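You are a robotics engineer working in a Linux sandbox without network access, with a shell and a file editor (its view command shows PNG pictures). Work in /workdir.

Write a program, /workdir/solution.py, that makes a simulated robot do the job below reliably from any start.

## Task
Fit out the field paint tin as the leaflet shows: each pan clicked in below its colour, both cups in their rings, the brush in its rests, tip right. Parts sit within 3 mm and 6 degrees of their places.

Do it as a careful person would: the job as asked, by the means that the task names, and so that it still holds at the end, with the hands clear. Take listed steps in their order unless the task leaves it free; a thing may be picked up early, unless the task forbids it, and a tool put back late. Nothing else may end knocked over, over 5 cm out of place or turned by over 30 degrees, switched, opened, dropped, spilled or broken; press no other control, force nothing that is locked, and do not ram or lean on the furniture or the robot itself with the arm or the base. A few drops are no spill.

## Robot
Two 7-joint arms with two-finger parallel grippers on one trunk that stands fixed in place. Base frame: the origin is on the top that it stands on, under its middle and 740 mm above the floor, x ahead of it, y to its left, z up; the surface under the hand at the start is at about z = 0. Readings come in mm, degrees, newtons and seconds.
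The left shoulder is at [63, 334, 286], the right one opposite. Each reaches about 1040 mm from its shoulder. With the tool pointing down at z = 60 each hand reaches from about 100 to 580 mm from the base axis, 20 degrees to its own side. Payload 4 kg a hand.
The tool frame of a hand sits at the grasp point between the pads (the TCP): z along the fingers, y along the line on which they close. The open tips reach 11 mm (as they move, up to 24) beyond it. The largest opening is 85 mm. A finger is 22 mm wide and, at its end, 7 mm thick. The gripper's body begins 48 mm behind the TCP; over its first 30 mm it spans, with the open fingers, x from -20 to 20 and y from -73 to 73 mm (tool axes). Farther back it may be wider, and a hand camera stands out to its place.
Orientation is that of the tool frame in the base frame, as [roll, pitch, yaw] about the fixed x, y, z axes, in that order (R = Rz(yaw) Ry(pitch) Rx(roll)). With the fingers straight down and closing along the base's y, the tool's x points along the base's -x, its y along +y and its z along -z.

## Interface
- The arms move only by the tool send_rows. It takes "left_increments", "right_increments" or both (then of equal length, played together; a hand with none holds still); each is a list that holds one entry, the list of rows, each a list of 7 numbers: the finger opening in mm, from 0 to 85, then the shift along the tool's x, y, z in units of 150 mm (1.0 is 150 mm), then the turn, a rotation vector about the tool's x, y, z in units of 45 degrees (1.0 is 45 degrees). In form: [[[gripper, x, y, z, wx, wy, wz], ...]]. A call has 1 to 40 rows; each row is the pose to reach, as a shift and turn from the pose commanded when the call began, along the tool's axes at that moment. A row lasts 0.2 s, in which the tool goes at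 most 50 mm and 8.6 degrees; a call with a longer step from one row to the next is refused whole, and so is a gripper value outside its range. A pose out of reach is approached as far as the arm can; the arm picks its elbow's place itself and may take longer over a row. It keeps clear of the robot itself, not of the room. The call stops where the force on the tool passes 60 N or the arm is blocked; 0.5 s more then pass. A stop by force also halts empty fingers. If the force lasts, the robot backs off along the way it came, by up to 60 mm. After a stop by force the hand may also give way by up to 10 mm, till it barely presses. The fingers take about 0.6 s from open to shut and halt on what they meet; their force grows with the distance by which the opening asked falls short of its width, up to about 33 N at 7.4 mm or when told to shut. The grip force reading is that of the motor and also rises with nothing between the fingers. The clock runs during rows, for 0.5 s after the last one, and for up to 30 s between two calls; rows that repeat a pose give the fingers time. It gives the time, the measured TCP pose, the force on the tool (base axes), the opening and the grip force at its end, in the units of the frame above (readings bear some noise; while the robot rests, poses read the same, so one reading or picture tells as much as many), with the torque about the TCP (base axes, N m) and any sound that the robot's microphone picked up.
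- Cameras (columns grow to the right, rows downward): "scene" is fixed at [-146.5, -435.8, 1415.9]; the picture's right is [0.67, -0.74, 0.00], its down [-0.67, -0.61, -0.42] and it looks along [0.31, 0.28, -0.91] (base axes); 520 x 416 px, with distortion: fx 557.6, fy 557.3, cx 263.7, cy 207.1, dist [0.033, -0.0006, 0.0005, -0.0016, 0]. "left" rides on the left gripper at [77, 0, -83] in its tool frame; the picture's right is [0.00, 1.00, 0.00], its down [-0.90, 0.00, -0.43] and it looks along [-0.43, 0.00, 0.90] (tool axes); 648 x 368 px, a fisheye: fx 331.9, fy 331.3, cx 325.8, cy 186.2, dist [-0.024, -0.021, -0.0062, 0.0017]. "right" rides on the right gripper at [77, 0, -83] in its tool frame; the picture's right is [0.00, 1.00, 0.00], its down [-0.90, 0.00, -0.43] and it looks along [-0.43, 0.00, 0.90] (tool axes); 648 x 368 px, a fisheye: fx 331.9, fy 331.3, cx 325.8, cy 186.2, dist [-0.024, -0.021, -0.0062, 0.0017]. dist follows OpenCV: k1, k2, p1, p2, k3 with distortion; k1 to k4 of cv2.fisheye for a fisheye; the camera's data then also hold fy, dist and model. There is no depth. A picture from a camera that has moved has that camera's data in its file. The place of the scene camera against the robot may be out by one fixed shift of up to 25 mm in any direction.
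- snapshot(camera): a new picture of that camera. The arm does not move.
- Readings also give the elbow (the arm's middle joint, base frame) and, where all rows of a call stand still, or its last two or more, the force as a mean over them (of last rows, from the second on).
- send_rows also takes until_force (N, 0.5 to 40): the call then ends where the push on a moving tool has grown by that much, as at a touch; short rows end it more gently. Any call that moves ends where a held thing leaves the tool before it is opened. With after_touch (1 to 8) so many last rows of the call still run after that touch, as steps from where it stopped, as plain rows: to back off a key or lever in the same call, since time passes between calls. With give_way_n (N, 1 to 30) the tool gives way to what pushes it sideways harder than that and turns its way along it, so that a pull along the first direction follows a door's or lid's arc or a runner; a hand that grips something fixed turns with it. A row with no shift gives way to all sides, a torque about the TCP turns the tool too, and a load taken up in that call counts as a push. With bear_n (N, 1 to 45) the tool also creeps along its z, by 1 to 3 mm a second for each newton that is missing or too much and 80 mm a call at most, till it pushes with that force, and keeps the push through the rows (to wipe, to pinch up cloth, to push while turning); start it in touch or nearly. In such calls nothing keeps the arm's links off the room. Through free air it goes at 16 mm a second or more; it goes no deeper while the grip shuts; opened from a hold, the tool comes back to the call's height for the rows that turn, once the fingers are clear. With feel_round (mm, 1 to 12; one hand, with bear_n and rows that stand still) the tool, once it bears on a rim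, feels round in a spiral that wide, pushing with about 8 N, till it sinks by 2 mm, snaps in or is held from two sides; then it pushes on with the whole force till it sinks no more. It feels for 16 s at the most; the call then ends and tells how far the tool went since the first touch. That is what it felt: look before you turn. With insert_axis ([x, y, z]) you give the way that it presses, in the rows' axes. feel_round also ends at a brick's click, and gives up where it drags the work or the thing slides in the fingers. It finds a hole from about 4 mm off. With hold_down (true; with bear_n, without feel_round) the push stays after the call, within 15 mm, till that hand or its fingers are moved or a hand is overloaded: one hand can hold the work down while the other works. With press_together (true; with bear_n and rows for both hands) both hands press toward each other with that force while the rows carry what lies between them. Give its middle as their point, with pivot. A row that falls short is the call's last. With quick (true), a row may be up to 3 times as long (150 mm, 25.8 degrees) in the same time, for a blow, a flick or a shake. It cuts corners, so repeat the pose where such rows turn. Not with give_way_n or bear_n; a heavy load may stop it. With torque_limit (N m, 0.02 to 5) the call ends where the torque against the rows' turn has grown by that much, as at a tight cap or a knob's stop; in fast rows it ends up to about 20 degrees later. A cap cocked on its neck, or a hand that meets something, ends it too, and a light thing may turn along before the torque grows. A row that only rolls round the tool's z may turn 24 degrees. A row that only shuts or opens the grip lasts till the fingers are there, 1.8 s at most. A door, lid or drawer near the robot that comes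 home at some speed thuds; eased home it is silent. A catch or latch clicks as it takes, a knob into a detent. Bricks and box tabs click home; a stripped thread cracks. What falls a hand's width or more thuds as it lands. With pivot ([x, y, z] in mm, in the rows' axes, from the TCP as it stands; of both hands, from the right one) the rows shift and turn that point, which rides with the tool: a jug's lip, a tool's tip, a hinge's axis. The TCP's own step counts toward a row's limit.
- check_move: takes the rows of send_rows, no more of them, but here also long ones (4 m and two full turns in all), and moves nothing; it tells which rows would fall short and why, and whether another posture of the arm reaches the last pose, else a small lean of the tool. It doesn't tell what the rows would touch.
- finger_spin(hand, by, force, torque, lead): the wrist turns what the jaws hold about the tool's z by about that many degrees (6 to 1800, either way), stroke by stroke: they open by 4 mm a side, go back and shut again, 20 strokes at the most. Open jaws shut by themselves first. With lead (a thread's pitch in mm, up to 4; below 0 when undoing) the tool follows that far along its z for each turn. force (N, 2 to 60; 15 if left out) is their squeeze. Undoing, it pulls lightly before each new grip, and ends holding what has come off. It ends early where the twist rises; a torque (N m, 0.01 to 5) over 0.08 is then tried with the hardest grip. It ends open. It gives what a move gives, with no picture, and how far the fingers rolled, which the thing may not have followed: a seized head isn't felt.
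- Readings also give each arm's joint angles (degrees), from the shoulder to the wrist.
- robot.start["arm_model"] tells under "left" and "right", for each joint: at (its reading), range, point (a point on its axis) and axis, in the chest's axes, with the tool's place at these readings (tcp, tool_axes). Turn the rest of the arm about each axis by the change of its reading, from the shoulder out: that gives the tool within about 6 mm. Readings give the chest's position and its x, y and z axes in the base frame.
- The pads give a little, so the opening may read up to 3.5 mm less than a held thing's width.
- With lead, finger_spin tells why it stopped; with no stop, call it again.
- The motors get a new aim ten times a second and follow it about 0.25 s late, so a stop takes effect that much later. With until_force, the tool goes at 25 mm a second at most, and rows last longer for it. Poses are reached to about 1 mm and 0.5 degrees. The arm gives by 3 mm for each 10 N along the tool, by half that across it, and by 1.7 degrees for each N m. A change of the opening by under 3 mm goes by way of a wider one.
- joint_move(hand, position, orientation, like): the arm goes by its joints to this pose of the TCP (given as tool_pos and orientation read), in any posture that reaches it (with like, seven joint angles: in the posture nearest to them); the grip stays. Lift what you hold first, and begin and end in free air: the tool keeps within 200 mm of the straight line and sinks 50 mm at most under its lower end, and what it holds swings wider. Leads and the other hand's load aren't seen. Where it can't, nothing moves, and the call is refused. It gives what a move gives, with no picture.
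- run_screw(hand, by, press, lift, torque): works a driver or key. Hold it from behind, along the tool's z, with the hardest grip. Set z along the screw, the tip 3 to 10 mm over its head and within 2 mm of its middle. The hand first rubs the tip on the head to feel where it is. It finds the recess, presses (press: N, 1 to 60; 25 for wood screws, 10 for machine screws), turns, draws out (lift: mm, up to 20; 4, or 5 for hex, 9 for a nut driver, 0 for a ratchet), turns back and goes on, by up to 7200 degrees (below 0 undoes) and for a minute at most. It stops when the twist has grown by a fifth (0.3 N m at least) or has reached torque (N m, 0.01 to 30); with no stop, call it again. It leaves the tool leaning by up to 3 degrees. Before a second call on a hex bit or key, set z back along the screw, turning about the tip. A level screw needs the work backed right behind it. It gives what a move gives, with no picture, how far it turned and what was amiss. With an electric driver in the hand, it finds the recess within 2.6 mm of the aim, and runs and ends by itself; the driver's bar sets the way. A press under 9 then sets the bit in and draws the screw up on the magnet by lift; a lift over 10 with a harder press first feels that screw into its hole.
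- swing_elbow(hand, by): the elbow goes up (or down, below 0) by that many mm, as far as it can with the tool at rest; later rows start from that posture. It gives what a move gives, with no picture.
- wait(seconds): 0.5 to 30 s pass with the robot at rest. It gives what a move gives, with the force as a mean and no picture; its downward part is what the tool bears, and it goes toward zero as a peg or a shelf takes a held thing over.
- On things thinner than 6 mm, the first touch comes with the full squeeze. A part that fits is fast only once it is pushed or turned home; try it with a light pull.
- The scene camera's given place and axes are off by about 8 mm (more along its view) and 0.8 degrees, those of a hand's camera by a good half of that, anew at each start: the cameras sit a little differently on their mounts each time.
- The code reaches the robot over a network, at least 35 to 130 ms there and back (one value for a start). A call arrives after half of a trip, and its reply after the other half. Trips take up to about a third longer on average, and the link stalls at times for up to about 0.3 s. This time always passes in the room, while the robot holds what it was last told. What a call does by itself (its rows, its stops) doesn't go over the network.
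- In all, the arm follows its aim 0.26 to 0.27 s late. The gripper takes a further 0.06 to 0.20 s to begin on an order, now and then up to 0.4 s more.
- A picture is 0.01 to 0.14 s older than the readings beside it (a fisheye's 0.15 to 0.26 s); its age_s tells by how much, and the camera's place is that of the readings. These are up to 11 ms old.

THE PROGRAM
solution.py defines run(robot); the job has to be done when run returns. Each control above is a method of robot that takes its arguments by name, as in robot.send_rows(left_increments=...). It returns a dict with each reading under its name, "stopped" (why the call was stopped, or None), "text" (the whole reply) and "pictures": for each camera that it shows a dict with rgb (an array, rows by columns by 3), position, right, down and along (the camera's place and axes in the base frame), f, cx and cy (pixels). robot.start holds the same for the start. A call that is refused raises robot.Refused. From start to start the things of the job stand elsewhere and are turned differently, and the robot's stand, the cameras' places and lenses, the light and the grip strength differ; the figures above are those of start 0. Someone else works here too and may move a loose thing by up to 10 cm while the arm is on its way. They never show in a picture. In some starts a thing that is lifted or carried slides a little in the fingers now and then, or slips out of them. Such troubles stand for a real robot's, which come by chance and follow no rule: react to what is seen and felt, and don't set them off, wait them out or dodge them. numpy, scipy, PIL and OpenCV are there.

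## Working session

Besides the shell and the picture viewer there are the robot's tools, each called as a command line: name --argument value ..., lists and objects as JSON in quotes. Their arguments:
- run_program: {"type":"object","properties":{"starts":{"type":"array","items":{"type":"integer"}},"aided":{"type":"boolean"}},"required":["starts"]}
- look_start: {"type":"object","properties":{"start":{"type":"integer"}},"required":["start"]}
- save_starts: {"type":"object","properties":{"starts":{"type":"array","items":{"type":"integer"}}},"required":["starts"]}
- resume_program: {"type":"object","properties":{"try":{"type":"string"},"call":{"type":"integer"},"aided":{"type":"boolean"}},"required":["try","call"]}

Start 0 reads:
time_s: 0.0
left_tool_pos: [318.3, 200.1, 385.1]
left_orientation: [180.0, 0.0, 180.0]
left_force: [-0.2, 0.2, 0.9]
left_wrist_torque: [-0.01, 0.0, 0.0]
left_opening: 85.3
left_grip_force: 0.2
left_joint angles: [37.3, -3.7, 10.1, 95.7, 0.7, 87.9, 152.7]
left_elbow: [44.4, 347.8, 704.0]
right_tool_pos: [446.1, -112.1, 302.8]
right_orientation: [180.0, 0.0, -180.0]
right_force: [-0.8, -0.2, 0.2]
right_wrist_torque: [-0.04, 0.0, -0.03]
right_opening: 85.3
right_grip_force: 0.1
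right_joint angles: [7.3, 22.3, -32.5, 83.2, 12.0, 78.0, 139.6]
right_elbow: [215.7, -312.4, 678.1]
chest position: [0.1, 0.0, 285.9]
chest axes: [[1.0, 0.0, 0.0], [0.0, 1.0, 0.0], [0.0, 0.0, 1.0]]
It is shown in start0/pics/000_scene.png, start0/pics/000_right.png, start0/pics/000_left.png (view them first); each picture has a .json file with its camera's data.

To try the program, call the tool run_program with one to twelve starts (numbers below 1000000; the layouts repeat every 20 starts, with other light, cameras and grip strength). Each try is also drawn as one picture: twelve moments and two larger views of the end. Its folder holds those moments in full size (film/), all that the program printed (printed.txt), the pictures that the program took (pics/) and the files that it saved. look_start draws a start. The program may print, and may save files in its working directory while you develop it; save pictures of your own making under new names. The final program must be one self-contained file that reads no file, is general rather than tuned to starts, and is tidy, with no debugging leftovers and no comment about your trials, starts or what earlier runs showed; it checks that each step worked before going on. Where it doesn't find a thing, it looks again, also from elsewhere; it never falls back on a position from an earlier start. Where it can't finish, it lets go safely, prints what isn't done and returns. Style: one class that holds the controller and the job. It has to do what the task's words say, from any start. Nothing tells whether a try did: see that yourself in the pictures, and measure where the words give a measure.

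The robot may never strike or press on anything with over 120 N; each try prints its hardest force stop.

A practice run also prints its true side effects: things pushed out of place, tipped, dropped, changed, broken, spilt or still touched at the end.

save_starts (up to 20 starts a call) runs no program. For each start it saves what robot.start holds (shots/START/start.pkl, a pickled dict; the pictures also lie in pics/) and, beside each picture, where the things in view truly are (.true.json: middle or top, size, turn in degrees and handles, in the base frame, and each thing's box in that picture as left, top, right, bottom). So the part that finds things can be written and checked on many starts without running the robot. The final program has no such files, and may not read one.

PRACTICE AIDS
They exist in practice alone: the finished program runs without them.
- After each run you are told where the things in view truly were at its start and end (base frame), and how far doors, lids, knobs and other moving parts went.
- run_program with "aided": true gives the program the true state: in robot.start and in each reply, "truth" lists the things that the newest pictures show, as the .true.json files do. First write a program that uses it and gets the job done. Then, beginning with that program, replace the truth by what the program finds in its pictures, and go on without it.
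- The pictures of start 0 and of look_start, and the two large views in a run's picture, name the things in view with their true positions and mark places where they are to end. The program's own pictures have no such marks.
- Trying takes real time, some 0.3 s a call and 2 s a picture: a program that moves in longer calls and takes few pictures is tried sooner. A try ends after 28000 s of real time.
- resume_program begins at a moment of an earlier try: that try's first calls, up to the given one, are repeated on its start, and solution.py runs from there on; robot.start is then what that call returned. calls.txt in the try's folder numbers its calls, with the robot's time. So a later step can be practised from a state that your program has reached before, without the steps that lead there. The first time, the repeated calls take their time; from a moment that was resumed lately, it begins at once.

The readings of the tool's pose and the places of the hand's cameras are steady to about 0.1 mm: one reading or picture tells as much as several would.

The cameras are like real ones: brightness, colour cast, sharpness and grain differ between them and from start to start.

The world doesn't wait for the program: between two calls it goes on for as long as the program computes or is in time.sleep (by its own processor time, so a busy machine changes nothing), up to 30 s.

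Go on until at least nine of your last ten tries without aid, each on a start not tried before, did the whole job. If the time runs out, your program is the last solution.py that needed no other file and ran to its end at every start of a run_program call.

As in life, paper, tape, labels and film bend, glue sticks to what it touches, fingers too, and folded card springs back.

```bash
cd /workdir; ls -laR . | head -50; for f in start0/pics/*.json; do echo $f; cat $f; echo; done; nproc; free -g; python3 -c "import cv2, numpy, scipy; print(cv2.__version__, numpy.__version__, scipy.__version__)"
```

```text
.:
total 16
drwxr-xr-x  4 agent agent 4096 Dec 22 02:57 .
drwxr-xr-x 22 root  root  4096 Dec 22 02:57 ..
drwxr-xr-x  2 agent agent 4096 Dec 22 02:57 pics
drwxr-xr-x  3 agent agent 4096 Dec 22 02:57 start0

./pics:
total 8
drwxr-xr-x 2 agent agent 4096 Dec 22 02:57 .
drwxr-xr-x 4 agent agent 4096 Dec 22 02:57 ..

./start0:
total 12
drwxr-xr-x 3 agent agent 4096 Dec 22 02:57 .
drwxr-xr-x 4 agent agent 4096 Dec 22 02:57 ..
drwxr-xr-x 2 agent agent 4096 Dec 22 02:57 pics

./start0/pics:
total 1004
drwxr-xr-x 2 agent agent   4096 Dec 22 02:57 .
drwxr-xr-x 3 agent agent   4096 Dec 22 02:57 ..
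-rw-r--r-- 1 agent agent    267 Jan  1  1970 000_left.json
-rw-r--r-- 1 agent agent 340710 Jan  1  1970 000_left.png
-rw-r--r-- 1 agent agent    269 Jan  1  1970 000_right.json
-rw-r--r-- 1 agent agent 328325 Jan  1  1970 000_right.png
-rw-r--r-- 1 agent agent    275 Jan  1  1970 000_scene.json
-rw-r--r-- 1 agent agent 330149 Jan  1  1970 000_scene.png
start0/pics/000_left.json
{"position": [241.6, 199.5, 468.1], "right": [0.0004, 1.0, -0.0016], "down": [0.903, 0.0003, 0.4297], "along": [0.4297, -0.0016, -0.903], "f": 331.9, "cx": 325.8, "cy": 186.2, "fy": 331.3, "dist": [-0.024, -0.021, -0.0062, 0.0017], "model": "fisheye", "age_s": 0.233}
start0/pics/000_right.json
{"position": [368.7, -112.1, 385.7], "right": [0.0005, 1.0, -0.0017], "down": [0.9028, 0.0002, 0.4301], "along": [0.4301, -0.0017, -0.9028], "f": 331.9, "cx": 325.8, "cy": 186.2, "fy": 331.3, "dist": [-0.024, -0.021, -0.0062, 0.0017], "model": "fisheye", "age_s": 0.19}
start0/pics/000_scene.json
{"position": [-146.5, -435.8, 1415.9], "right": [0.6727, -0.7399, 0.0], "down": [-0.6729, -0.6117, -0.416], "along": [0.3078, 0.2798, -0.9094], "f": 557.6, "cx": 263.7, "cy": 207.1, "fy": 557.3, "dist": [0.033, -0.0006, 0.0005, -0.0016, 0], "model": "radial", "age_s": 0.024}
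2
               total        used        free      shared  buff/cache   available
Mem:               3           0           3           0           0           3
Swap:              0           0           0
4.12.0 2.3.5 1.16.1
```

View /workdir/start0/pics/000_scene.png

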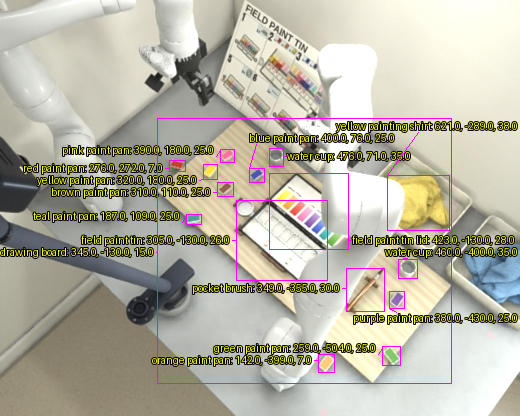

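View /workdir/start0/pics/000_right.png

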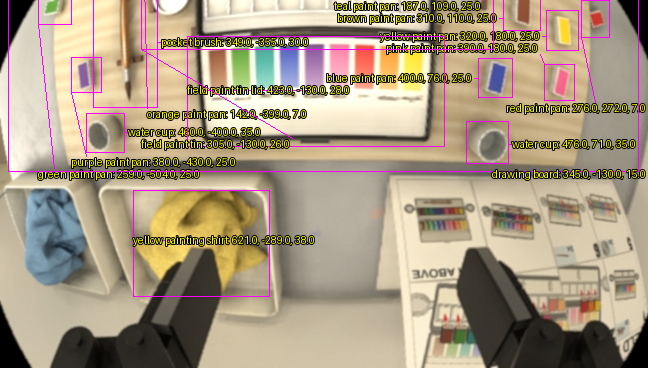

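View /workdir/start0/pics/000_left.png

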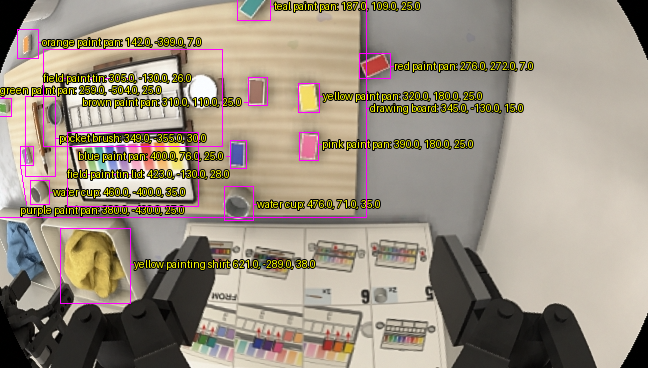

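save_starts --starts '[0,1,2,3,4,5,6,7,8,9,10,11,12,13,14,15,16,17,18,19]'

```text
shots/0: start.pkl, pics/000_scene.true.json, pics/000_right.true.json, pics/000_left.true.json
shots/1: start.pkl, pics/000_scene.true.json, pics/000_right.true.json, pics/000_left.true.json
shots/2: start.pkl, pics/000_scene.true.json, pics/000_right.true.json, pics/000_left.true.json
shots/3: start.pkl, pics/000_scene.true.json, pics/000_right.true.json, pics/000_left.true.json
shots/4: start.pkl, pics/000_scene.true.json, pics/000_right.true.json, pics/000_left.true.json
shots/5: start.pkl, pics/000_scene.true.json, pics/000_right.true.json, pics/000_left.true.json
shots/6: start.pkl, pics/000_scene.true.json, pics/000_right.true.json, pics/000_left.true.json
shots/7: start.pkl, pics/000_scene.true.json, pics/000_right.true.json, pics/000_left.true.json
shots/8: start.pkl, pics/000_scene.true.json, pics/000_right.true.json, pics/000_left.true.json
shots/9: start.pkl, pics/000_scene.true.json, pics/000_right.true.json, pics/000_left.true.json
shots/10: start.pkl, pics/000_scene.true.json, pics/000_right.true.json, pics/000_left.true.json
shots/11: start.pkl, pics/000_scene.true.json, pics/000_right.true.json, pics/000_left.true.json
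shots/12: start.pkl, pics/000_scene.true.json, pics/000_right.true.json, pics/000_left.true.json
shots/13: start.pkl, pics/000_scene.true.json, pics/000_right.true.json, pics/000_left.true.json
shots/14: start.pkl, pics/000_scene.true.json, pics/000_right.true.json, pics/000_left.true.json
shots/15: start.pkl, pics/000_scene.true.json, pics/000_right.true.json, pics/000_left.true.json
shots/16: start.pkl, pics/000_scene.true.json, pics/000_right.true.json, pics/000_left.true.json
shots/17: start.pkl, pics/000_scene.true.json, pics/000_right.true.json, pics/000_left.true.json
shots/18: start.pkl, pics/000_scene.true.json, pics/000_right.true.json, pics/000_left.true.json
shots/19: start.pkl, pics/000_scene.true.json, pics/000_right.true.json, pics/000_left.true.json
```

```bash
cd /workdir; ls shots/0 shots/0/pics; cat shots/0/pics/000_scene.true.json; python3 -c "
import pickle
d=pickle.load(open('shots/0/start.pkl','rb'))
for k,v in d.items():
    if k=='pictures':
        for c,p in v.items():
            print(c,{kk:(vv if kk!='rgb' else vv.shape) for kk,vv in p.items()})
    else: print(k,repr(v))
"
```

```text
shots/0:
pics
start.pkl

shots/0/pics:
000_left.json
000_left.png
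000_left.true.json
000_right.json
000_right.png
000_right.true.json
000_scene.json
000_scene.png
000_scene.true.json
{"time_s": 0.0, "things": [{"name": "water cup", "centre": [476.0, 71.0, 35.0], "size": [40.0, 40.0, 34.0], "yaw": 104.0, "tilt": 0, "foot_top_z": [18.0, 52.0], "box": [269, 148, 283, 166]}, {"name": "water cup", "centre": [460.0, -400.0, 35.0], "size": [40.0, 40.0, 34.0], "yaw": -90.0, "tilt": 0, "foot_top_z": [18.0, 52.0], "box": [398, 259, 417, 278]}, {"name": "pocket brush", "centre": [349.0, -355.0, 30.0], "size": [12.0, 12.0, 153.0], "yaw": -90.0, "tilt": 90, "foot_top_z": [24.0, 36.0], "box": [346, 268, 384, 311]}, {"name": "yellow paint pan", "centre": [320.0, 180.0, 25.0], "size": [22.0, 36.0, 14.0], "yaw": -83.0, "tilt": 0, "foot_top_z": [18.0, 32.0], "box": [203, 164, 217, 179]}, {"name": "orange paint pan", "centre": [142.0, -399.0, 7.0], "size": [22.0, 36.0, 14.0], "yaw": 93.0, "tilt": 0, "foot_top_z": [0.0, 14.0], "box": [318, 354, 334, 372]}, {"name": "red paint pan", "centre": [276.0, 272.0, 7.0], "size": [22.0, 36.0, 14.0], "yaw": -154.0, "tilt": 0, "foot_top_z": [0.0, 14.0], "box": [169, 160, 185, 171]}, {"name": "pink paint pan", "centre": [390.0, 180.0, 25.0], "size": [22.0, 36.0, 14.0], "yaw": -98.0, "tilt": 0, "foot_top_z": [18.0, 32.0], "box": [220, 149, 234, 162]}, {"name": "purple paint pan", "centre": [380.0, -430.0, 25.0], "size": [22.0, 36.0, 14.0], "yaw": -86.0, "tilt": 0, "foot_top_z": [18.0, 32.0], "box": [389, 291, 404, 308]}, {"name": "blue paint pan", "centre": [400.0, 76.0, 25.0], "size": [22.0, 36.0, 14.0], "yaw": 82.0, "tilt": 0, "foot_top_z": [18.0, 32.0], "box": [249, 168, 264, 182]}, {"name": "teal paint pan", "centre": [187.0, 109.0, 25.0], "size": [22.0, 36.0, 14.0], "yaw": -128.0, "tilt": 0, "foot_top_z": [18.0, 32.0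], "box": [186, 214, 201, 224]}, {"name": "green paint pan", "centre": [259.0, -504.0, 25.0], "size": [22.0, 36.0, 14.0], "yaw": 168.0, "tilt": 0, "foot_top_z": [18.0, 32.0], "box": [382, 346, 400, 365]}, {"name": "brown paint pan", "centre": [310.0, 110.0, 25.0], "size": [22.0, 36.0, 14.0], "yaw": -93.0, "tilt": 0, "foot_top_z": [18.0, 32.0], "box": [217, 182, 233, 196]}, {"name": "field paint tin lid", "centre": [423.0, -130.0, 28.0], "handles": [[483.0, -130.0, 31.0]], "moves": "turns", "axis": [0.0, -1.0, 0.0], "pivot": [364.0, -130.0, 33.0], "now": -0.0, "shut_open": [180.0, 0.0], "box": [269, 173, 348, 249]}, {"name": "drawing board", "centre": [345.0, -130.0, 15.0], "size": [760.0, 330.0, 29.0], "yaw": -90.0, "tilt": 0, "foot_top_z": [0.0, 29.0], "box": [157, 118, 451, 383]}, {"name": "field paint tin", "centre": [305.0, -130.0, 26.0], "size": [365.0, 116.0, 16.0], "yaw": -90.0, "tilt": 0, "foot_top_z": [18.0, 34.0], "box": [236, 200, 327, 280]}, {"name": "yellow painting shirt", "centre": [621.0, -289.0, 38.0], "corners": [[530.0, -264.0, 56.0], [647.0, -403.0, 10.0], [722.0, -285.0, 6.0], [647.0, -198.0, 22.0]], "top_z": 118.0, "box": [387, 175, 449, 230]}]}stopped None
text 'time_s: 0.0\nleft_tool_pos: [318.3, 200.1, 385.1]\nleft_orientation: [180.0, 0.0, 180.0]\nleft_force: [-0.2, 0.2, 0.9]\nleft_wrist_torque: [-0.01, 0.0, 0.0]\nleft_opening: 85.3\nleft_grip_force: 0.2\nleft_joint angles: [37.3, -3.7, 10.1, 95.7, 0.7, 87.9, 152.7]\nleft_elbow: [44.4, 347.8, 704.0]\nright_tool_pos: [446.1, -112.1, 302.8]\nright_orientation: [180.0, 0.0, -180.0]\nright_force: [-0.8, -0.2, 0.2]\nright_wrist_torque: [-0.04, 0.0, -0.03]\nright_opening: 85.3\nright_grip_force: 0.1\nright_joint angles: [7.3, 22.3, -32.5, 83.2, 12.0, 78.0, 139.6]\nright_elbow: [215.7, -312.4, 678.1]\nchest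 position: [0.1, 0.0, 285.9]\nchest axes: [[1.0, 0.0, 0.0], [0.0, 1.0, 0.0], [0.0, 0.0, 1.0]]'
time_s 0.0
left_tool_pos [318.3, 200.1, 385.1]
left_orientation [180.0, 0.0, 180.0]
left_force [-0.2, 0.2, 0.9]
left_wrist_torque [-0.01, 0.0, 0.0]
left_opening 85.3
left_grip_force 0.2
left_joint angles [37.3, -3.7, 10.1, 95.7, 0.7, 87.9, 152.7]
left_elbow [44.4, 347.8, 704.0]
right_tool_pos [446.1, -112.1, 302.8]
right_orientation [180.0, 0.0, -180.0]
right_force [-0.8, -0.2, 0.2]
right_wrist_torque [-0.04, 0.0, -0.03]
right_opening 85.3
right_grip_force 0.1
right_joint angles [7.3, 22.3, -32.5, 83.2, 12.0, 78.0, 139.6]
right_elbow [215.7, -312.4, 678.1]
chest position [0.1, 0.0, 285.9]
chest axes [[1.0, 0.0, 0.0], [0.0, 1.0, 0.0], [0.0, 0.0, 1.0]]
scene {'position': array([-146.5, -435.8, 1415.9]), 'right': array([ 0.6727, -0.7399,  0.    ]), 'down': array([-0.6729, -0.6117, -0.416 ]), 'along': array([ 0.3078,  0.2798, -0.9094]), 'f': 557.6, 'cx': 263.7, 'cy': 207.1, 'fy': 557.3, 'dist': array([ 0.033 , -0.0006,  0.0005, -0.0016,  0.    ]), 'model': 'radial', 'age_s': 0.024, 'rgb': (416, 520, 3)}
right {'position': array([ 368.7, -112.1,  385.7]), 'right': array([ 5.0e-04,  1.0e+00, -1.7e-03]), 'down': array([9.028e-01, 2.000e-04, 4.301e-01]), 'along': array([ 0.4301, -0.0017, -0.9028]), 'f': 331.9, 'cx': 325.8, 'cy': 186.2, 'fy': 331.3, 'dist': array([-0.024 , -0.021 , -0.0062,  0.0017]), 'model': 'fisheye', 'age_s': 0.19, 'rgb': (368, 648, 3)}
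left {'position': array([241.6, 199.5, 468.1]), 'right': array([ 4.0e-04,  1.0e+00, -1.6e-03]), 'down': array([9.030e-01, 3.000e-04, 4.297e-01]), 'along': array([ 0.4297, -0.0016, -0.903 ]), 'f': 331.9, 'cx': 325.8, 'cy': 186.2, 'fy': 331.3, 'dist': array([-0.024 , -0.021 , -0.0062,  0.0017]), 'model': 'fisheye', 'age_s': 0.233, 'rgb': (368, 648, 3)}
arm_model {'left': {'at': [37.34, -3.71, 10.07, 95.71, 0.65, 87.94, 152.68], 'range': [[-175.0, 175.0], [-126.0, 126.0], [-175.0, 175.0], [2.0, 145.0], [-175.0, 175.0], [-117.0, 117.0], [-175.0, 175.0]], 'point': [[60.0, 330.0, -128.3], [63.3, 334.3, 0.0], [56.3, 347.6, 210.0], [42.6, 350.2, 420.0], [224.7, 248.9, 412.6], [318.7, 200.2, 408.7], [318.6, 200.1, 241.3]], 'axis': [[0.0, 0.0, -1.0], [0.6065, 0.7951, 0.0], [-0.0514, 0.0392, 0.9979], [0.4585, 0.8886, -0.0113], [0.8879, -0.4586, -0.036], [0.4589, 0.8885, 0.0], [0.0, 0.0, -1.0]], 'slides': [False, False, False, False, False, False, False], 'tcp': [318.6, 200.1, 99.2], 'tool_axes': [[-1.0, -0.0001, 0.0], [-0.0001, 1.0, 0.0], [0.0, 0.0, -1.0]]}, 'right': {'at': [7.32, 22.26, -32.52, 83.2, 12.02, 78.01, 139.6], 'range': [[-175.0, 175.0], [-126.0, 126.0], [-175.0, 175.0], [2.0, 145.0], [-175.0, 175.0], [-117.0, 117.0], [-175.0, 175.0]], 'point': [[60.0, -330.0, -128.3], [60.7, -335.3, 0.0], [140.6, -331.5, 194.7], [215.8, -316.4, 390.7], [367.2, -179.4, 348.7], [446.0, -112.1, 326.7], [446.0, -111.9, 159.3]], 'axis': [[0.0, 0.0, 1.0], [-0.1275, 0.9918, 0.0], [-0.3758, -0.0483, -0.9255], [-0.6009, 0.773, 0.2037], [-0.745, -0.6339, 0.2077], [-0.648, 0.7616, -0.0001], [-0.0002, 0.0, 1.0]], 'slides': [False, False, False, False, False, False, False], 'tcp': [446.0, -112.0, 17.2], 'tool_axes': [[-1.0, 0.0, -0.0002], [0.0, 1.0, 0.0], [0.0002, 0.0, -1.0]]}}
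```

```bash
cd /workdir; python3 -c "
import json,pickle
for s in range(20):
    d=json.load(open(f'shots/{s}/pics/000_scene.true.json'))
    st=pickle.load(open(f'shots/{s}/start.pkl','rb'))
    print('---',s, st['left_tool_pos'],st['left_orientation'],st['right_tool_pos'],st['right_orientation'],st['chest position'], st['scene']['position'], st['scene']['rgb'].shape, st['left']['rgb'].shape, st['left']['f'], st['left'].get('model'))
    for t in d['things']:
        print('  ',t['name'],t['centre'],t.get('size'),t.get('yaw'),t.get('tilt'),t.get('foot_top_z'), t.get('pivot',''))
" | head -400
```

```text
Traceback (most recent call last):
  File "<string>", line 6, in <module>
    print('---',s, st['left_tool_pos'],st['left_orientation'],st['right_tool_pos'],st['right_orientation'],st['chest position'], st['scene']['position'], st['scene']['rgb'].shape, st['left']['rgb'].shape, st['left']['f'], st['left'].get('model'))
                                                                                                                                 ~~^^^^^^^^^
KeyError: 'scene'
```

```bash
cd /workdir; mkdir -p view; python3 -c "
import pickle,numpy as np,cv2
ims=[pickle.load(open(f'shots/{s}/start.pkl','rb'))['scene']['rgb'] for s in range(20)]
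for k in range(2):
    rows=[]
    for r in range(3):
        row=[]
        for c in range(4):
            i=k*12+r*4+c
            im=cv2.resize(ims[i],(520,416)) if i<20 else np.zeros((416,520,3),np.uint8)
            im=im.copy(); cv2.putText(im,str(i),(5,25),0,0.8,(255,0,0),2)
            row.append(im)
        rows.append(np.hstack(row))
    cv2.imwrite(f'view/scenes{k}.png',np.vstack(rows)[...,::-1])
"
```

```text
Traceback (most recent call last):
  File "<string>", line 3, in <module>
    ims=[pickle.load(open(f'shots/{s}/start.pkl','rb'))['scene']['rgb'] for s in range(20)]
         ~~~~~~~~~~~~~~~~~~~~~~~~~~~~~~~~~~~~~~~~~~~~~~^^^^^^^^^
KeyError: 'scene'
```

```bash
cd /workdir; python3 -c "
import json,pickle
for s in range(20):
    d=json.load(open(f'shots/{s}/pics/000_scene.true.json'))
    st=pickle.load(open(f'shots/{s}/start.pkl','rb'))
    P=st['pictures']
    print('---',s, st['left_tool_pos'],st['left_orientation'],st['right_tool_pos'],st['right_orientation'],st['chest position'], P['scene']['position'], P['scene']['rgb'].shape, P['left']['rgb'].shape, P['left']['f'], P['left'].get('model'))
    for t in d['things']:
        print('  ',t['name'].replace(' paint pan',''),*[int(x) for x in t['centre']],'|',*[int(x) for x in t.get('size',[])],'|',t.get('yaw'),t.get('tilt'),t.get('pivot',''))
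" | head -400
```

```text
--- 0 [318.3, 200.1, 385.1] [180.0, 0.0, 180.0] [446.1, -112.1, 302.8] [180.0, 0.0, -180.0] [0.1, 0.0, 285.9] [-146.5 -435.8 1415.9] (416, 520, 3) (368, 648, 3) 331.9 fisheye
   water cup 476 71 35 | 40 40 34 | 104.0 0 
   water cup 460 -400 35 | 40 40 34 | -90.0 0 
   pocket brush 349 -355 30 | 12 12 153 | -90.0 90 
   yellow 320 180 25 | 22 36 14 | -83.0 0 
   orange 142 -399 7 | 22 36 14 | 93.0 0 
   red 276 272 7 | 22 36 14 | -154.0 0 
   pink 390 180 25 | 22 36 14 | -98.0 0 
   purple 380 -430 25 | 22 36 14 | -86.0 0 
   blue 400 76 25 | 22 36 14 | 82.0 0 
   teal 187 109 25 | 22 36 14 | -128.0 0 
   green 259 -504 25 | 22 36 14 | 168.0 0 
   brown 310 110 25 | 22 36 14 | -93.0 0 
   field paint tin lid 423 -130 28 | | None None [364.0, -130.0, 33.0]
   drawing board 345 -130 15 | 760 330 29 | -90.0 0 
   field paint tin 305 -130 26 | 365 116 16 | -90.0 0 
   yellow painting shirt 621 -289 38 | | None None 
--- 1 [320.2, 197.7, 383.3] [-180.0, 0.0, -179.9] [426.4, -172.2, 306.7] [-180.0, 0.0, -180.0] [0.1, -0.0, 285.9] [ -50.5  -69.  1130.9] (416, 520, 3) (368, 648, 3) 331.9 fisheye
   water cup 443 -6 35 | 40 40 34 | -64.0 0 
   water cup 460 -450 35 | 40 40 34 | -90.0 0 
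   pocket brush 349 -405 30 | 12 12 153 | -90.0 90 
   yellow 320 130 25 | 22 36 14 | -83.0 0 
   orange 272 -532 25 | 22 36 14 | -14.0 0 
   red 249 226 7 | 22 36 14 | -135.0 0 
   pink 390 130 25 | 22 36 14 | -98.0 0 
   purple 380 -480 25 | 22 36 14 | -86.0 0 
   blue 389 20 25 | 22 36 14 | 176.0 0 
   teal 146 103 7 | 22 36 14 | 57.0 0 
   green 310 -480 25 | 22 36 14 | -82.0 0 
   brown 310 60 25 | 22 36 14 | -93.0 0 
   field paint tin lid 423 -180 28 | | None None [364.0, -180.0, 33.0]
   drawing board 345 -180 15 | 760 330 29 | -90.0 0 
   field paint tin 305 -180 26 | 365 116 16 | -90.0 0 
   yellow painting shirt 622 -339 38 | | None None 
--- 2 [349.6, 416.1, 399.4] [-180.0, 0.0, 180.0] [375.9, -11.2, 355.1] [180.0, 0.0, 180.0] [0.0, -0.1, 285.9] [-207.4 -533.1  831.8] (416, 520, 3) (368, 648, 3) 331.9 fisheye
   water cup 416 97 35 | 40 40 34 | -111.0 0 
   water cup 410 -350 35 | 40 40 34 | -90.0 0 
   pocket brush 299 -305 30 | 12 12 153 | -90.0 90 
   yellow 200 205 25 | 22 36 14 | 88.0 0 
   orange 183 -339 25 | 22 36 14 | 66.0 0 
   red 148 259 25 | 22 36 14 | 35.0 0 
   pink 340 230 25 | 22 36 14 | -98.0 0 
   purple 330 -380 25 | 22 36 14 | -86.0 0 
   blue 356 123 25 | 22 36 14 | -140.0 0 
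   teal 99 136 7 | 22 36 14 | 180.0 180 
   green 260 -380 25 | 22 36 14 | -82.0 0 
   brown 260 160 25 | 22 36 14 | -93.0 0 
   field paint tin lid 373 -80 28 | | None None [314.0, -80.0, 33.0]
   drawing board 295 -80 15 | 760 330 29 | -90.0 0 
   field paint tin 255 -80 26 | 365 116 16 | -90.0 0 
   paint tin leaflet 580 220 133 | 420 193 265 | -90.0 0 
--- 3 [436.7, 323.3, 316.3] [-180.0, 0.0, -180.0] [447.8, -104.3, 296.3] [180.0, 0.0, 180.0] [-0.0, 0.0, 285.9] [-104.5 -563.5  992.3] (416, 520, 3) (368, 648, 3) 331.9 fisheye
   water cup 477 68 35 | 40 40 34 | 69.0 0 
   water cup 460 -400 35 | 40 40 34 | -90.0 0 
   pocket brush 349 -355 30 | 12 12 153 | -90.0 90 
   yellow 320 180 25 | 22 36 14 | -83.0 0 
   orange 252 -502 25 | 22 36 14 | -123.0 0 
   red 191 184 25 | 22 36 14 | 39.0 0 
   pink 390 180 25 | 22 36 14 | -98.0 0 
   purple 380 -430 25 | 22 36 14 | -86.0 0 
   blue 380 110 25 | 22 36 14 | -90.0 0 
   teal 190 65 25 | 22 36 14 | -167.0 0 
   green 310 -430 25 | 22 36 14 | -82.0 0 
   brown 310 110 25 | 22 36 14 | -93.0 0 
   field paint tin lid 423 -130 28 | | None None [364.0, -130.0, 33.0]
   drawing board 345 -130 15 | 760 330 29 | -90.0 0 
   field paint tin 305 -130 26 | 365 116 16 | -90.0 0 
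   paint tin leaflet 629 205 133 | 420 193 265 | -90.0 0 
--- 4 [395.2, 373.2, 329.9] [-180.0, 0.0, 180.0] [375.6, -18.8, 401.2] [-180.0, 0.0, 180.0] [0.1, -0.0, 285.6] [ -386.6 -1348.4  1138.3] (416, 520, 3) (368, 648, 3) 331.9 fisheye
   water cup 460 140 35 | 40 40 34 | -90.0 0 
   water cup 460 -400 35 | 40 40 34 | -90.0 0 
   pocket brush 349 -355 30 | 12 12 153 | -90.0 90 
   yellow 268 187 25 | 22 36 14 | -102.0 0 
   orange 190 -504 25 | 22 36 14 | -171.0 0 
   red 214 239 25 | 22 36 14 | -52.0 0 
   pink 390 180 25 | 22 36 14 | -98.0 0 
   purple 380 -430 25 | 22 36 14 | -86.0 0 
   blue 403 52 25 | 22 36 14 | -157.0 0 
   teal 172 104 18 | 22 36 14 | -90.0 58 
   green 310 -430 25 | 22 36 14 | -82.0 0 
   brown 310 110 25 | 22 36 14 | -93.0 0 
   field paint tin lid 423 -130 28 | | None None [364.0, -130.0, 33.0]
   paint tin leaflet 630 170 133 | 420 193 265 | -90.0 0 
   field paint tin 305 -130 26 | 365 116 16 | -90.0 0 
   drawing board 345 -130 15 | 760 330 29 | -90.0 0 
--- 5 [398.1, 457.0, 317.2] [180.0, 0.0, 180.0] [376.3, 3.7, 274.5] [180.0, 0.0, -180.0] [0.1, 0.0, 285.9] [ -87.7   53.  1056. ] (416, 520, 3) (368, 648, 3) 331.9 fisheye
   water cup 460 190 35 | 40 40 34 | -90.0 0 
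   water cup 460 -350 35 | 40 40 34 | -90.0 0 
   pocket brush 349 -305 30 | 12 12 153 | -90.0 90 
   yellow 320 230 25 | 22 36 14 | -83.0 0 
   orange 238 -402 25 | 22 36 14 | -116.0 0 
   red 181 234 25 | 22 36 14 | 104.0 0 
   pink 390 230 25 | 22 36 14 | -98.0 0 
   purple 380 -380 25 | 22 36 14 | -86.0 0 
   blue 402 124 25 | 22 36 14 | -32.0 0 
   teal 207 58 25 | 22 36 14 | 15.0 0 
   green 310 -380 25 | 22 36 14 | -82.0 0 
   brown 310 160 25 | 22 36 14 | -93.0 0 
   field paint tin lid 423 -80 28 | | None None [364.0, -80.0, 33.0]
   field paint tin 305 -80 26 | 365 116 16 | -90.0 0 
   drawing board 345 -80 15 | 760 330 29 | -90.0 0 
   paint tin leaflet 630 220 133 | 420 193 265 | -90.0 0 
--- 6 [332.0, 176.7, 395.4] [180.0, 0.0, -179.9] [358.7, -112.6, 358.5] [180.0, 0.0, 180.0] [0.2, 0.1, 285.8] [ -111.1 -1033.6   395.7] (416, 520, 3) (368, 648, 3) 331.9 fisheye
   water cup 460 90 35 | 40 40 34 | -90.0 0 
   water cup 460 -450 35 | 40 40 34 | -90.0 0 
   pocket brush 349 -405 30 | 12 12 153 | -90.0 90 
   yellow 259 149 25 | 22 36 14 | 62.0 0 
   orange 196 -445 25 | 22 36 14 | -77.0 0 
   red 193 123 25 | 22 36 14 | -18.0 0 
   pink 390 130 25 | 22 36 14 | -98.0 0 
   purple 380 -480 25 | 22 36 14 | -86.0 0 
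   blue 380 60 25 | 22 36 14 | -90.0 0 
   teal 204 -18 25 | 22 36 14 | 32.0 0 
   green 268 -568 19 | 22 36 14 | -13.0 50 
   brown 242 43 25 | 22 36 14 | -97.0 0 
   field paint tin lid 423 -180 28 | | None None [364.0, -180.0, 33.0]
   field paint tin 305 -180 26 | 365 116 16 | -90.0 0 
   drawing board 345 -180 15 | 760 330 29 | -90.0 0 
   paint tin leaflet 630 120 133 | 420 193 265 | -90.0 0 
--- 7 [306.8, 217.6, 400.3] [180.0, 0.0, -180.0] [374.4, -36.9, 323.7] [180.0, 0.0, 180.0] [-0.1, 0.1, 285.9] [-405.8 -656.2 1185.5] (416, 520, 3) (368, 648, 3) 331.9 fisheye
   water cup 382 51 35 | 40 40 34 | 99.0 0 
   water cup 410 -400 35 | 40 40 34 | -90.0 0 
   pocket brush 299 -355 30 | 12 12 153 | -90.0 90 
   yellow 219 233 25 | 22 36 14 | -146.0 0 
   orange 101 -426 11 | 22 36 14 | -17.0 90 
   red 104 184 11 | 22 36 14 | 40.0 90 
   pink 340 180 25 | 22 36 14 | -98.0 0 
   purple 330 -430 25 | 22 36 14 | -86.0 0 
   blue 330 110 25 | 22 36 14 | -90.0 0 
   teal 118 72 11 | 22 36 14 | 11.0 90 
   green 260 -430 25 | 22 36 14 | -82.0 0 
   brown 260 110 25 | 22 36 14 | -93.0 0 
   field paint tin lid 373 -130 28 | | None None [314.0, -130.0, 33.0]
   drawing board 295 -130 15 | 760 330 29 | -90.0 0 
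   field paint tin 255 -130 26 | 365 116 16 | -90.0 0 
   paint tin leaflet 580 170 133 | 420 193 265 | -90.0 0 
--- 8 [429.8, 456.3, 326.2] [180.0, 0.0, 180.0] [375.4, 22.2, 329.9] [-180.0, 0.0, -180.0] [-0.0, -0.1, 285.6] [ -82.6   51.  1067.5] (416, 520, 3) (368, 648, 3) 331.9 fisheye
   water cup 426 150 35 | 40 40 34 | -23.0 0 
   water cup 460 -300 35 | 40 40 34 | -90.0 0 
   pocket brush 349 -255 30 | 12 12 153 | -90.0 90 
   yellow 320 280 25 | 22 36 14 | -83.0 0 
   orange 187 -293 25 | 22 36 14 | -55.0 0 
   red 178 372 11 | 22 36 14 | -179.0 90 
   pink 390 280 25 | 22 36 14 | -98.0 0 
   purple 380 -330 25 | 22 36 14 | -86.0 0 
   blue 380 210 25 | 22 36 14 | -90.0 0 
   teal 188 234 25 | 22 36 14 | -108.0 0 
   green 251 -308 25 | 22 36 14 | -102.0 0 
   brown 310 210 25 | 22 36 14 | -93.0 0 
   field paint tin lid 423 -30 28 | | None None [364.0, -30.0, 33.0]
   field paint tin 305 -30 26 | 365 116 16 | -90.0 0 
   drawing board 345 -30 15 | 760 330 29 | -90.0 0 
   paint tin leaflet 630 270 133 | 420 193 265 | -90.0 0 
--- 9 [420.2, 186.8, 312.5] [-180.0, 0.0, 180.0] [366.6, -84.7, 401.6] [180.0, 0.0, -180.0] [0.1, -0.0, 285.9] [ -81.9  167.3 1067.3] (416, 520, 3) (368, 648, 3) 331.9 fisheye
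   water cup 411 1 35 | 40 40 34 | -171.0 0 
   water cup 410 -450 35 | 40 40 34 | -90.0 0 
   pocket brush 299 -405 30 | 12 12 153 | -90.0 90 
   yellow 270 130 25 | 22 36 14 | -83.0 0 
   orange 181 -447 25 | 22 36 14 | 33.0 0 
   red 182 185 25 | 22 36 14 | 88.0 0 
   pink 340 130 25 | 22 36 14 | -98.0 0 
   purple 330 -480 25 | 22 36 14 | -86.0 0 
   blue 330 60 25 | 22 36 14 | -90.0 0 
   teal 104 82 7 | 22 36 14 | 6.0 0 
   green 260 -480 25 | 22 36 14 | -82.0 0 
   brown 213 78 25 | 22 36 14 | -41.0 0 
   paint tin leaflet 579 123 133 | 420 193 265 | -89.0 0 
   field paint tin lid 373 -180 28 | | None None [314.0, -180.0, 33.0]
   field paint tin 255 -180 26 | 365 116 16 | -90.0 0 
   drawing board 295 -180 15 | 760 330 29 | -90.0 0 
--- 10 [389.8, 243.9, 350.6] [-180.0, 0.0, 180.0] [367.5, -79.9, 396.5] [180.0, 0.0, -180.0] [0.1, -0.1, 286.0] [   8.2  148.5 1106.3] (416, 520, 3) (368, 648, 3) 331.9 fisheye
   water cup 460 140 35 | 40 40 34 | -90.0 0 
   water cup 460 -400 35 | 40 40 34 | -90.0 0 
   pocket brush 349 -355 30 | 12 12 153 | -90.0 90 
   yellow 320 180 25 | 22 36 14 | -83.0 0 
   orange 210 -391 25 | 22 36 14 | -132.0 0 
   red 262 205 25 | 22 36 14 | -23.0 0 
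   pink 390 180 25 | 22 36 14 | -98.0 0 
   purple 380 -430 25 | 22 36 14 | -86.0 0 
   blue 418 69 25 | 22 36 14 | -77.0 0 
   teal 197 31 25 | 22 36 14 | -105.0 0 
   green 256 -482 25 | 22 36 14 | 79.0 0 
   brown 310 110 25 | 22 36 14 | -93.0 0 
   paint tin leaflet 625 170 133 | 420 193 265 | -91.0 0 
   field paint tin lid 423 -130 28 | | None None [364.0, -130.0, 33.0]
   field paint tin 305 -130 26 | 365 116 16 | -90.0 0 
   drawing board 345 -130 15 | 760 330 29 | -90.0 0 
--- 11 [412.3, 203.7, 309.8] [180.0, 0.0, -179.9] [435.6, -147.4, 320.2] [180.0, 0.0, 180.0] [0.0, 0.1, 285.7] [-243.2 -555.   968.9] (416, 520, 3) (368, 648, 3) 331.9 fisheye
   water cup 410 90 35 | 40 40 34 | -90.0 0 
   water cup 410 -450 35 | 40 40 34 | -90.0 0 
   pocket brush 299 -405 30 | 12 12 153 | -90.0 90 
   yellow 214 129 25 | 22 36 14 | -20.0 0 
   orange 109 -501 11 | 22 36 14 | 157.0 90 
   red 169 171 25 | 22 36 14 | 170.0 0 
   pink 340 130 25 | 22 36 14 | -98.0 0 
   purple 330 -480 25 | 22 36 14 | -86.0 0 
   blue 330 60 25 | 22 36 14 | -90.0 0 
   teal 97 10 7 | 22 36 14 | -59.0 0 
   green 220 -524 25 | 22 36 14 | 174.0 0 
   brown 260 60 25 | 22 36 14 | -93.0 0 
   paint tin leaflet 580 120 133 | 420 193 265 | -90.0 0 
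   field paint tin lid 373 -180 28 | | None None [314.0, -180.0, 33.0]
   drawing board 295 -180 15 | 760 330 29 | -90.0 0 
   field paint tin 255 -180 26 | 365 116 16 | -90.0 0 
--- 12 [349.9, 297.9, 395.7] [-180.0, 0.0, 180.0] [373.3, -46.0, 393.7] [-179.9, 0.1, 180.0] [0.2, -0.0, 285.8] [ -84.4 -971.1  422.4] (416, 520, 3) (368, 648, 3) 331.9 fisheye
   water cup 460 140 35 | 40 40 34 | -90.0 0 
   water cup 460 -400 35 | 40 40 34 | -90.0 0 
   pocket brush 349 -355 30 | 12 12 153 | -90.0 90 
   yellow 320 180 25 | 22 36 14 | -83.0 0 
   orange 259 -507 25 | 22 36 14 | 54.0 0 
   red 271 214 25 | 22 36 14 | 171.0 0 
   pink 390 180 25 | 22 36 14 | -98.0 0 
   purple 380 -430 25 | 22 36 14 | -86.0 0 
   blue 424 25 25 | 22 36 14 | 89.0 0 
   teal 223 115 25 | 22 36 14 | 18.0 0 
   green 310 -430 25 | 22 36 14 | -82.0 0 
   brown 330 90 25 | 22 36 14 | 102.0 0 
   field paint tin lid 423 -130 28 | | None None [364.0, -130.0, 33.0]
   field paint tin 305 -130 26 | 365 116 16 | -90.0 0 
   drawing board 345 -130 15 | 760 330 29 | -90.0 0 
   paint tin leaflet 630 170 133 | 420 193 265 | -90.0 0 
--- 13 [421.8, 342.9, 303.8] [180.0, 0.0, 179.9] [374.7, -31.4, 386.3] [179.9, 0.0, -180.0] [-0.0, 0.2, 286.1] [ -16.4 -955.   509.5] (416, 520, 3) (368, 648, 3) 331.9 fisheye
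   water cup 461 69 35 | 40 40 34 | -117.0 0 
   water cup 460 -400 35 | 40 40 34 | -90.0 0 
   pocket brush 349 -355 30 | 12 12 153 | -90.0 90 
   yellow 320 180 25 | 22 36 14 | -83.0 0 
   orange 154 -468 7 | 22 36 14 | 6.0 180 
   red 219 161 25 | 22 36 14 | -159.0 0 
   pink 390 180 25 | 22 36 14 | -98.0 0 
   purple 380 -430 25 | 22 36 14 | -86.0 0 
   blue 398 63 25 | 22 36 14 | -72.0 0 
   teal 158 71 7 | 22 36 14 | 22.0 0 
   green 226 -491 25 | 22 36 14 | -131.0 0 
   brown 344 81 25 | 22 36 14 | -105.0 0 
   paint tin leaflet 630 170 133 | 420 193 265 | -90.0 0 
   field paint tin lid 423 -130 28 | | None None [364.0, -130.0, 33.0]
   field paint tin 305 -130 26 | 365 116 16 | -90.0 0 
   drawing board 345 -130 15 | 760 330 29 | -90.0 0 
--- 14 [399.4, 228.0, 350.8] [180.0, 0.0, -180.0] [360.4, -107.3, 404.6] [-180.0, 0.0, -180.0] [-0.0, 0.1, 285.9] [ -33.7   67.8 1116.5] (416, 520, 3) (368, 648, 3) 331.9 fisheye
   water cup 448 23 35 | 40 40 34 | -92.0 0 
   water cup 410 -450 35 | 40 40 34 | -90.0 0 
   pocket brush 299 -405 30 | 12 12 153 | -90.0 90 
   yellow 270 130 25 | 22 36 14 | -83.0 0 
   orange 149 -535 25 | 22 36 14 | 134.0 0 
   red 120 74 17 | 22 36 14 | -91.0 49 
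   pink 340 130 25 | 22 36 14 | -98.0 0 
   purple 330 -480 25 | 22 36 14 | -86.0 0 
   blue 330 60 25 | 22 36 14 | -90.0 0 
   teal 113 -28 11 | 22 36 14 | 159.0 90 
   green 208 -472 25 | 22 36 14 | 86.0 0 
   brown 260 60 25 | 22 36 14 | -93.0 0 
   paint tin leaflet 580 120 133 | 420 193 265 | -90.0 0 
   field paint tin lid 373 -180 28 | | None None [314.0, -180.0, 33.0]
   field paint tin 255 -180 26 | 365 116 16 | -90.0 0 
   drawing board 295 -180 15 | 760 330 29 | -90.0 0 
--- 15 [467.4, 418.0, 359.7] [180.0, 0.0, -180.0] [374.7, -32.6, 357.7] [179.9, 0.0, -180.0] [-0.0, 0.1, 285.8] [-224.1 -488.9  915.9] (416, 520, 3) (368, 648, 3) 331.9 fisheye
   water cup 460 190 35 | 40 40 34 | -90.0 0 
   water cup 460 -350 35 | 40 40 34 | -90.0 0 
   pocket brush 349 -305 30 | 12 12 153 | -90.0 90 
   yellow 320 230 25 | 22 36 14 | -83.0 0 
   orange 221 -409 25 | 22 36 14 | -69.0 0 
   red 213 220 25 | 22 36 14 | -118.0 0 
   pink 390 230 25 | 22 36 14 | -98.0 0 
   purple 380 -380 25 | 22 36 14 | -86.0 0 
   blue 380 160 25 | 22 36 14 | -90.0 0 
   teal 144 122 7 | 22 36 14 | -4.0 0 
   green 262 -455 25 | 22 36 14 | -82.0 0 
   brown 310 160 25 | 22 36 14 | -93.0 0 
   field paint tin lid 423 -80 28 | | None None [364.0, -80.0, 33.0]
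   field paint tin 305 -80 26 | 365 116 16 | -90.0 0 
   drawing board 345 -80 15 | 760 330 29 | -90.0 0 
   paint tin leaflet 624 219 133 | 420 193 265 | -90.0 0 
--- 16 [469.5, 415.8, 320.1] [180.0, 0.1, -180.0] [372.4, -52.0, 355.1] [179.9, 0.0, -180.0] [-0.1, -0.2, 285.9] [ -89.5  113.  1117.5] (416, 520, 3) (368, 648, 3) 331.9 fisheye
   water cup 410 140 35 | 40 40 34 | -90.0 0 
   water cup 410 -400 35 | 40 40 34 | -90.0 0 
   pocket brush 299 -355 30 | 12 12 153 | -90.0 90 
   yellow 181 243 25 | 22 36 14 | -126.0 0 
   orange 150 -469 25 | 22 36 14 | -83.0 0 
   red 101 169 7 | 22 36 14 | 5.0 0 
   pink 340 180 25 | 22 36 14 | -98.0 0 
   purple 330 -430 25 | 22 36 14 | -86.0 0 
   blue 330 110 25 | 22 36 14 | -90.0 0 
   teal 149 53 25 | 22 36 14 | -28.0 0 
   green 209 -483 25 | 22 36 14 | 70.0 0 
   brown 216 149 25 | 22 36 14 | 27.0 0 
   field paint tin lid 373 -130 28 | | None None [314.0, -130.0, 33.0]
   field paint tin 255 -130 26 | 365 116 16 | -90.0 0 
   drawing board 295 -130 15 | 760 330 29 | -90.0 0 
   paint tin leaflet 582 148 133 | 420 193 265 | -90.0 0 
--- 17 [412.9, 471.7, 381.2] [180.0, 0.0, 180.0] [375.7, -20.7, 395.4] [-180.0, 0.0, 180.0] [0.1, 0.0, 286.0] [  26.6  115.6 1134.3] (416, 520, 3) (368, 648, 3) 331.9 fisheye
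   water cup 445 100 35 | 40 40 34 | -152.0 0 
   water cup 460 -350 35 | 40 40 34 | -90.0 0 
   pocket brush 349 -305 30 | 12 12 153 | -90.0 90 
   yellow 320 230 25 | 22 36 14 | -83.0 0 
   orange 226 -451 25 | 22 36 14 | -42.0 0 
   red 263 294 25 | 22 36 14 | 37.0 0 
   pink 390 230 25 | 22 36 14 | -98.0 0 
   purple 380 -380 25 | 22 36 14 | -86.0 0 
   blue 380 160 25 | 22 36 14 | -90.0 0 
   teal 193 160 25 | 22 36 14 | -19.0 0 
   green 273 -369 25 | 22 36 14 | -114.0 0 
   brown 310 160 25 | 22 36 14 | -93.0 0 
   field paint tin lid 423 -80 28 | | None None [364.0, -80.0, 33.0]
   field paint tin 305 -80 26 | 365 116 16 | -90.0 0 
   drawing board 345 -80 15 | 760 330 29 | -90.0 0 
   paint tin leaflet 623 243 133 | 420 193 265 | -90.0 0 
--- 18 [386.7, 249.2, 357.1] [180.0, 0.0, 180.0] [453.2, -77.7, 385.4] [180.0, 0.0, 180.0] [-0.0, 0.1, 285.9] [ -54.5 -251.7 1132.8] (416, 520, 3) (368, 648, 3) 331.9 fisheye
   water cup 410 90 35 | 40 40 34 | -90.0 0 
   water cup 410 -450 35 | 40 40 34 | -90.0 0 
   pocket brush 299 -405 30 | 12 12 153 | -90.0 90 
   yellow 270 130 25 | 22 36 14 | -83.0 0 
   orange 190 -505 25 | 22 36 14 | -26.0 0 
   red 204 157 25 | 22 36 14 | -2.0 0 
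   pink 340 130 25 | 22 36 14 | -98.0 0 
   purple 330 -480 25 | 22 36 14 | -86.0 0 
   blue 359 17 25 | 22 36 14 | -106.0 0 
   teal 109 28 7 | 22 36 14 | -17.0 0 
   green 260 -480 25 | 22 36 14 | -82.0 0 
   brown 221 103 25 | 22 36 14 | -19.0 0 
   paint tin leaflet 574 156 133 | 420 193 265 | -90.0 0 
   field paint tin lid 373 -180 28 | | None None [314.0, -180.0, 33.0]
   drawing board 295 -180 15 | 760 330 29 | -90.0 0 
   field paint tin 255 -180 26 | 365 116 16 | -90.0 0 
--- 19 [386.4, 450.2, 382.4] [-180.0, 0.0, -180.0] [376.1, 7.9, 274.4] [180.0, 0.0, 180.0] [-0.1, -0.1, 285.8] [  20.7  193.4 1146. ] (416, 520, 3) (368, 648, 3) 331.9 fisheye
   water cup 363 108 35 | 40 40 34 | 50.0 0 
   water cup 410 -350 35 | 40 40 34 | -90.0 0 
   pocket brush 299 -305 30 | 12 12 153 | -90.0 90 
   yellow 270 230 25 | 22 36 14 | -83.0 0 
   orange 177 -498 7 | 22 36 14 | 78.0 180 
   red 216 267 25 | 22 36 14 | 131.0 0 
   pink 340 230 25 | 22 36 14 | -98.0 0 
   purple 330 -380 25 | 22 36 14 | -86.0 0 
   blue 330 160 25 | 22 36 14 | -90.0 0 
   teal 97 126 7 | 22 36 14 | -45.0 0 
   green 260 -380 25 | 22 36 14 | -82.0 0 
   brown 260 160 25 | 22 36 14 | -93.0 0 
   field paint tin lid 373 -80 28 | | None None [314.0, -80.0, 33.0]
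   drawing board 295 -80 15 | 760 330 29 | -90.0 0 
   field paint tin 255 -80 26 | 365 116 16 | -90.0 0 
   paint tin leaflet 580 220 133 | 420 193 265 | -90.0 0 
```

```bash
cd /workdir; mkdir -p view; python3 -c "
import pickle,numpy as np,cv2
ims=[pickle.load(open(f'shots/{s}/start.pkl','rb'))['pictures']['scene']['rgb'] for s in range(20)]
for k in range(2):
    rows=[]
    for r in range(3):
        row=[]
        for c in range(4):
            i=k*12+r*4+c
            im=cv2.resize(ims[i],(520,416)) if i<20 else np.zeros((416,520,3),np.uint8)
            im=im.copy(); cv2.putText(im,str(i),(5,25),0,0.8,(255,0,0),2)
            row.append(im)
        rows.append(np.hstack(row))
    cv2.imwrite(f'view/scenes{k}.png',np.vstack(rows)[...,::-1])
"
```

```text
(no output)
```

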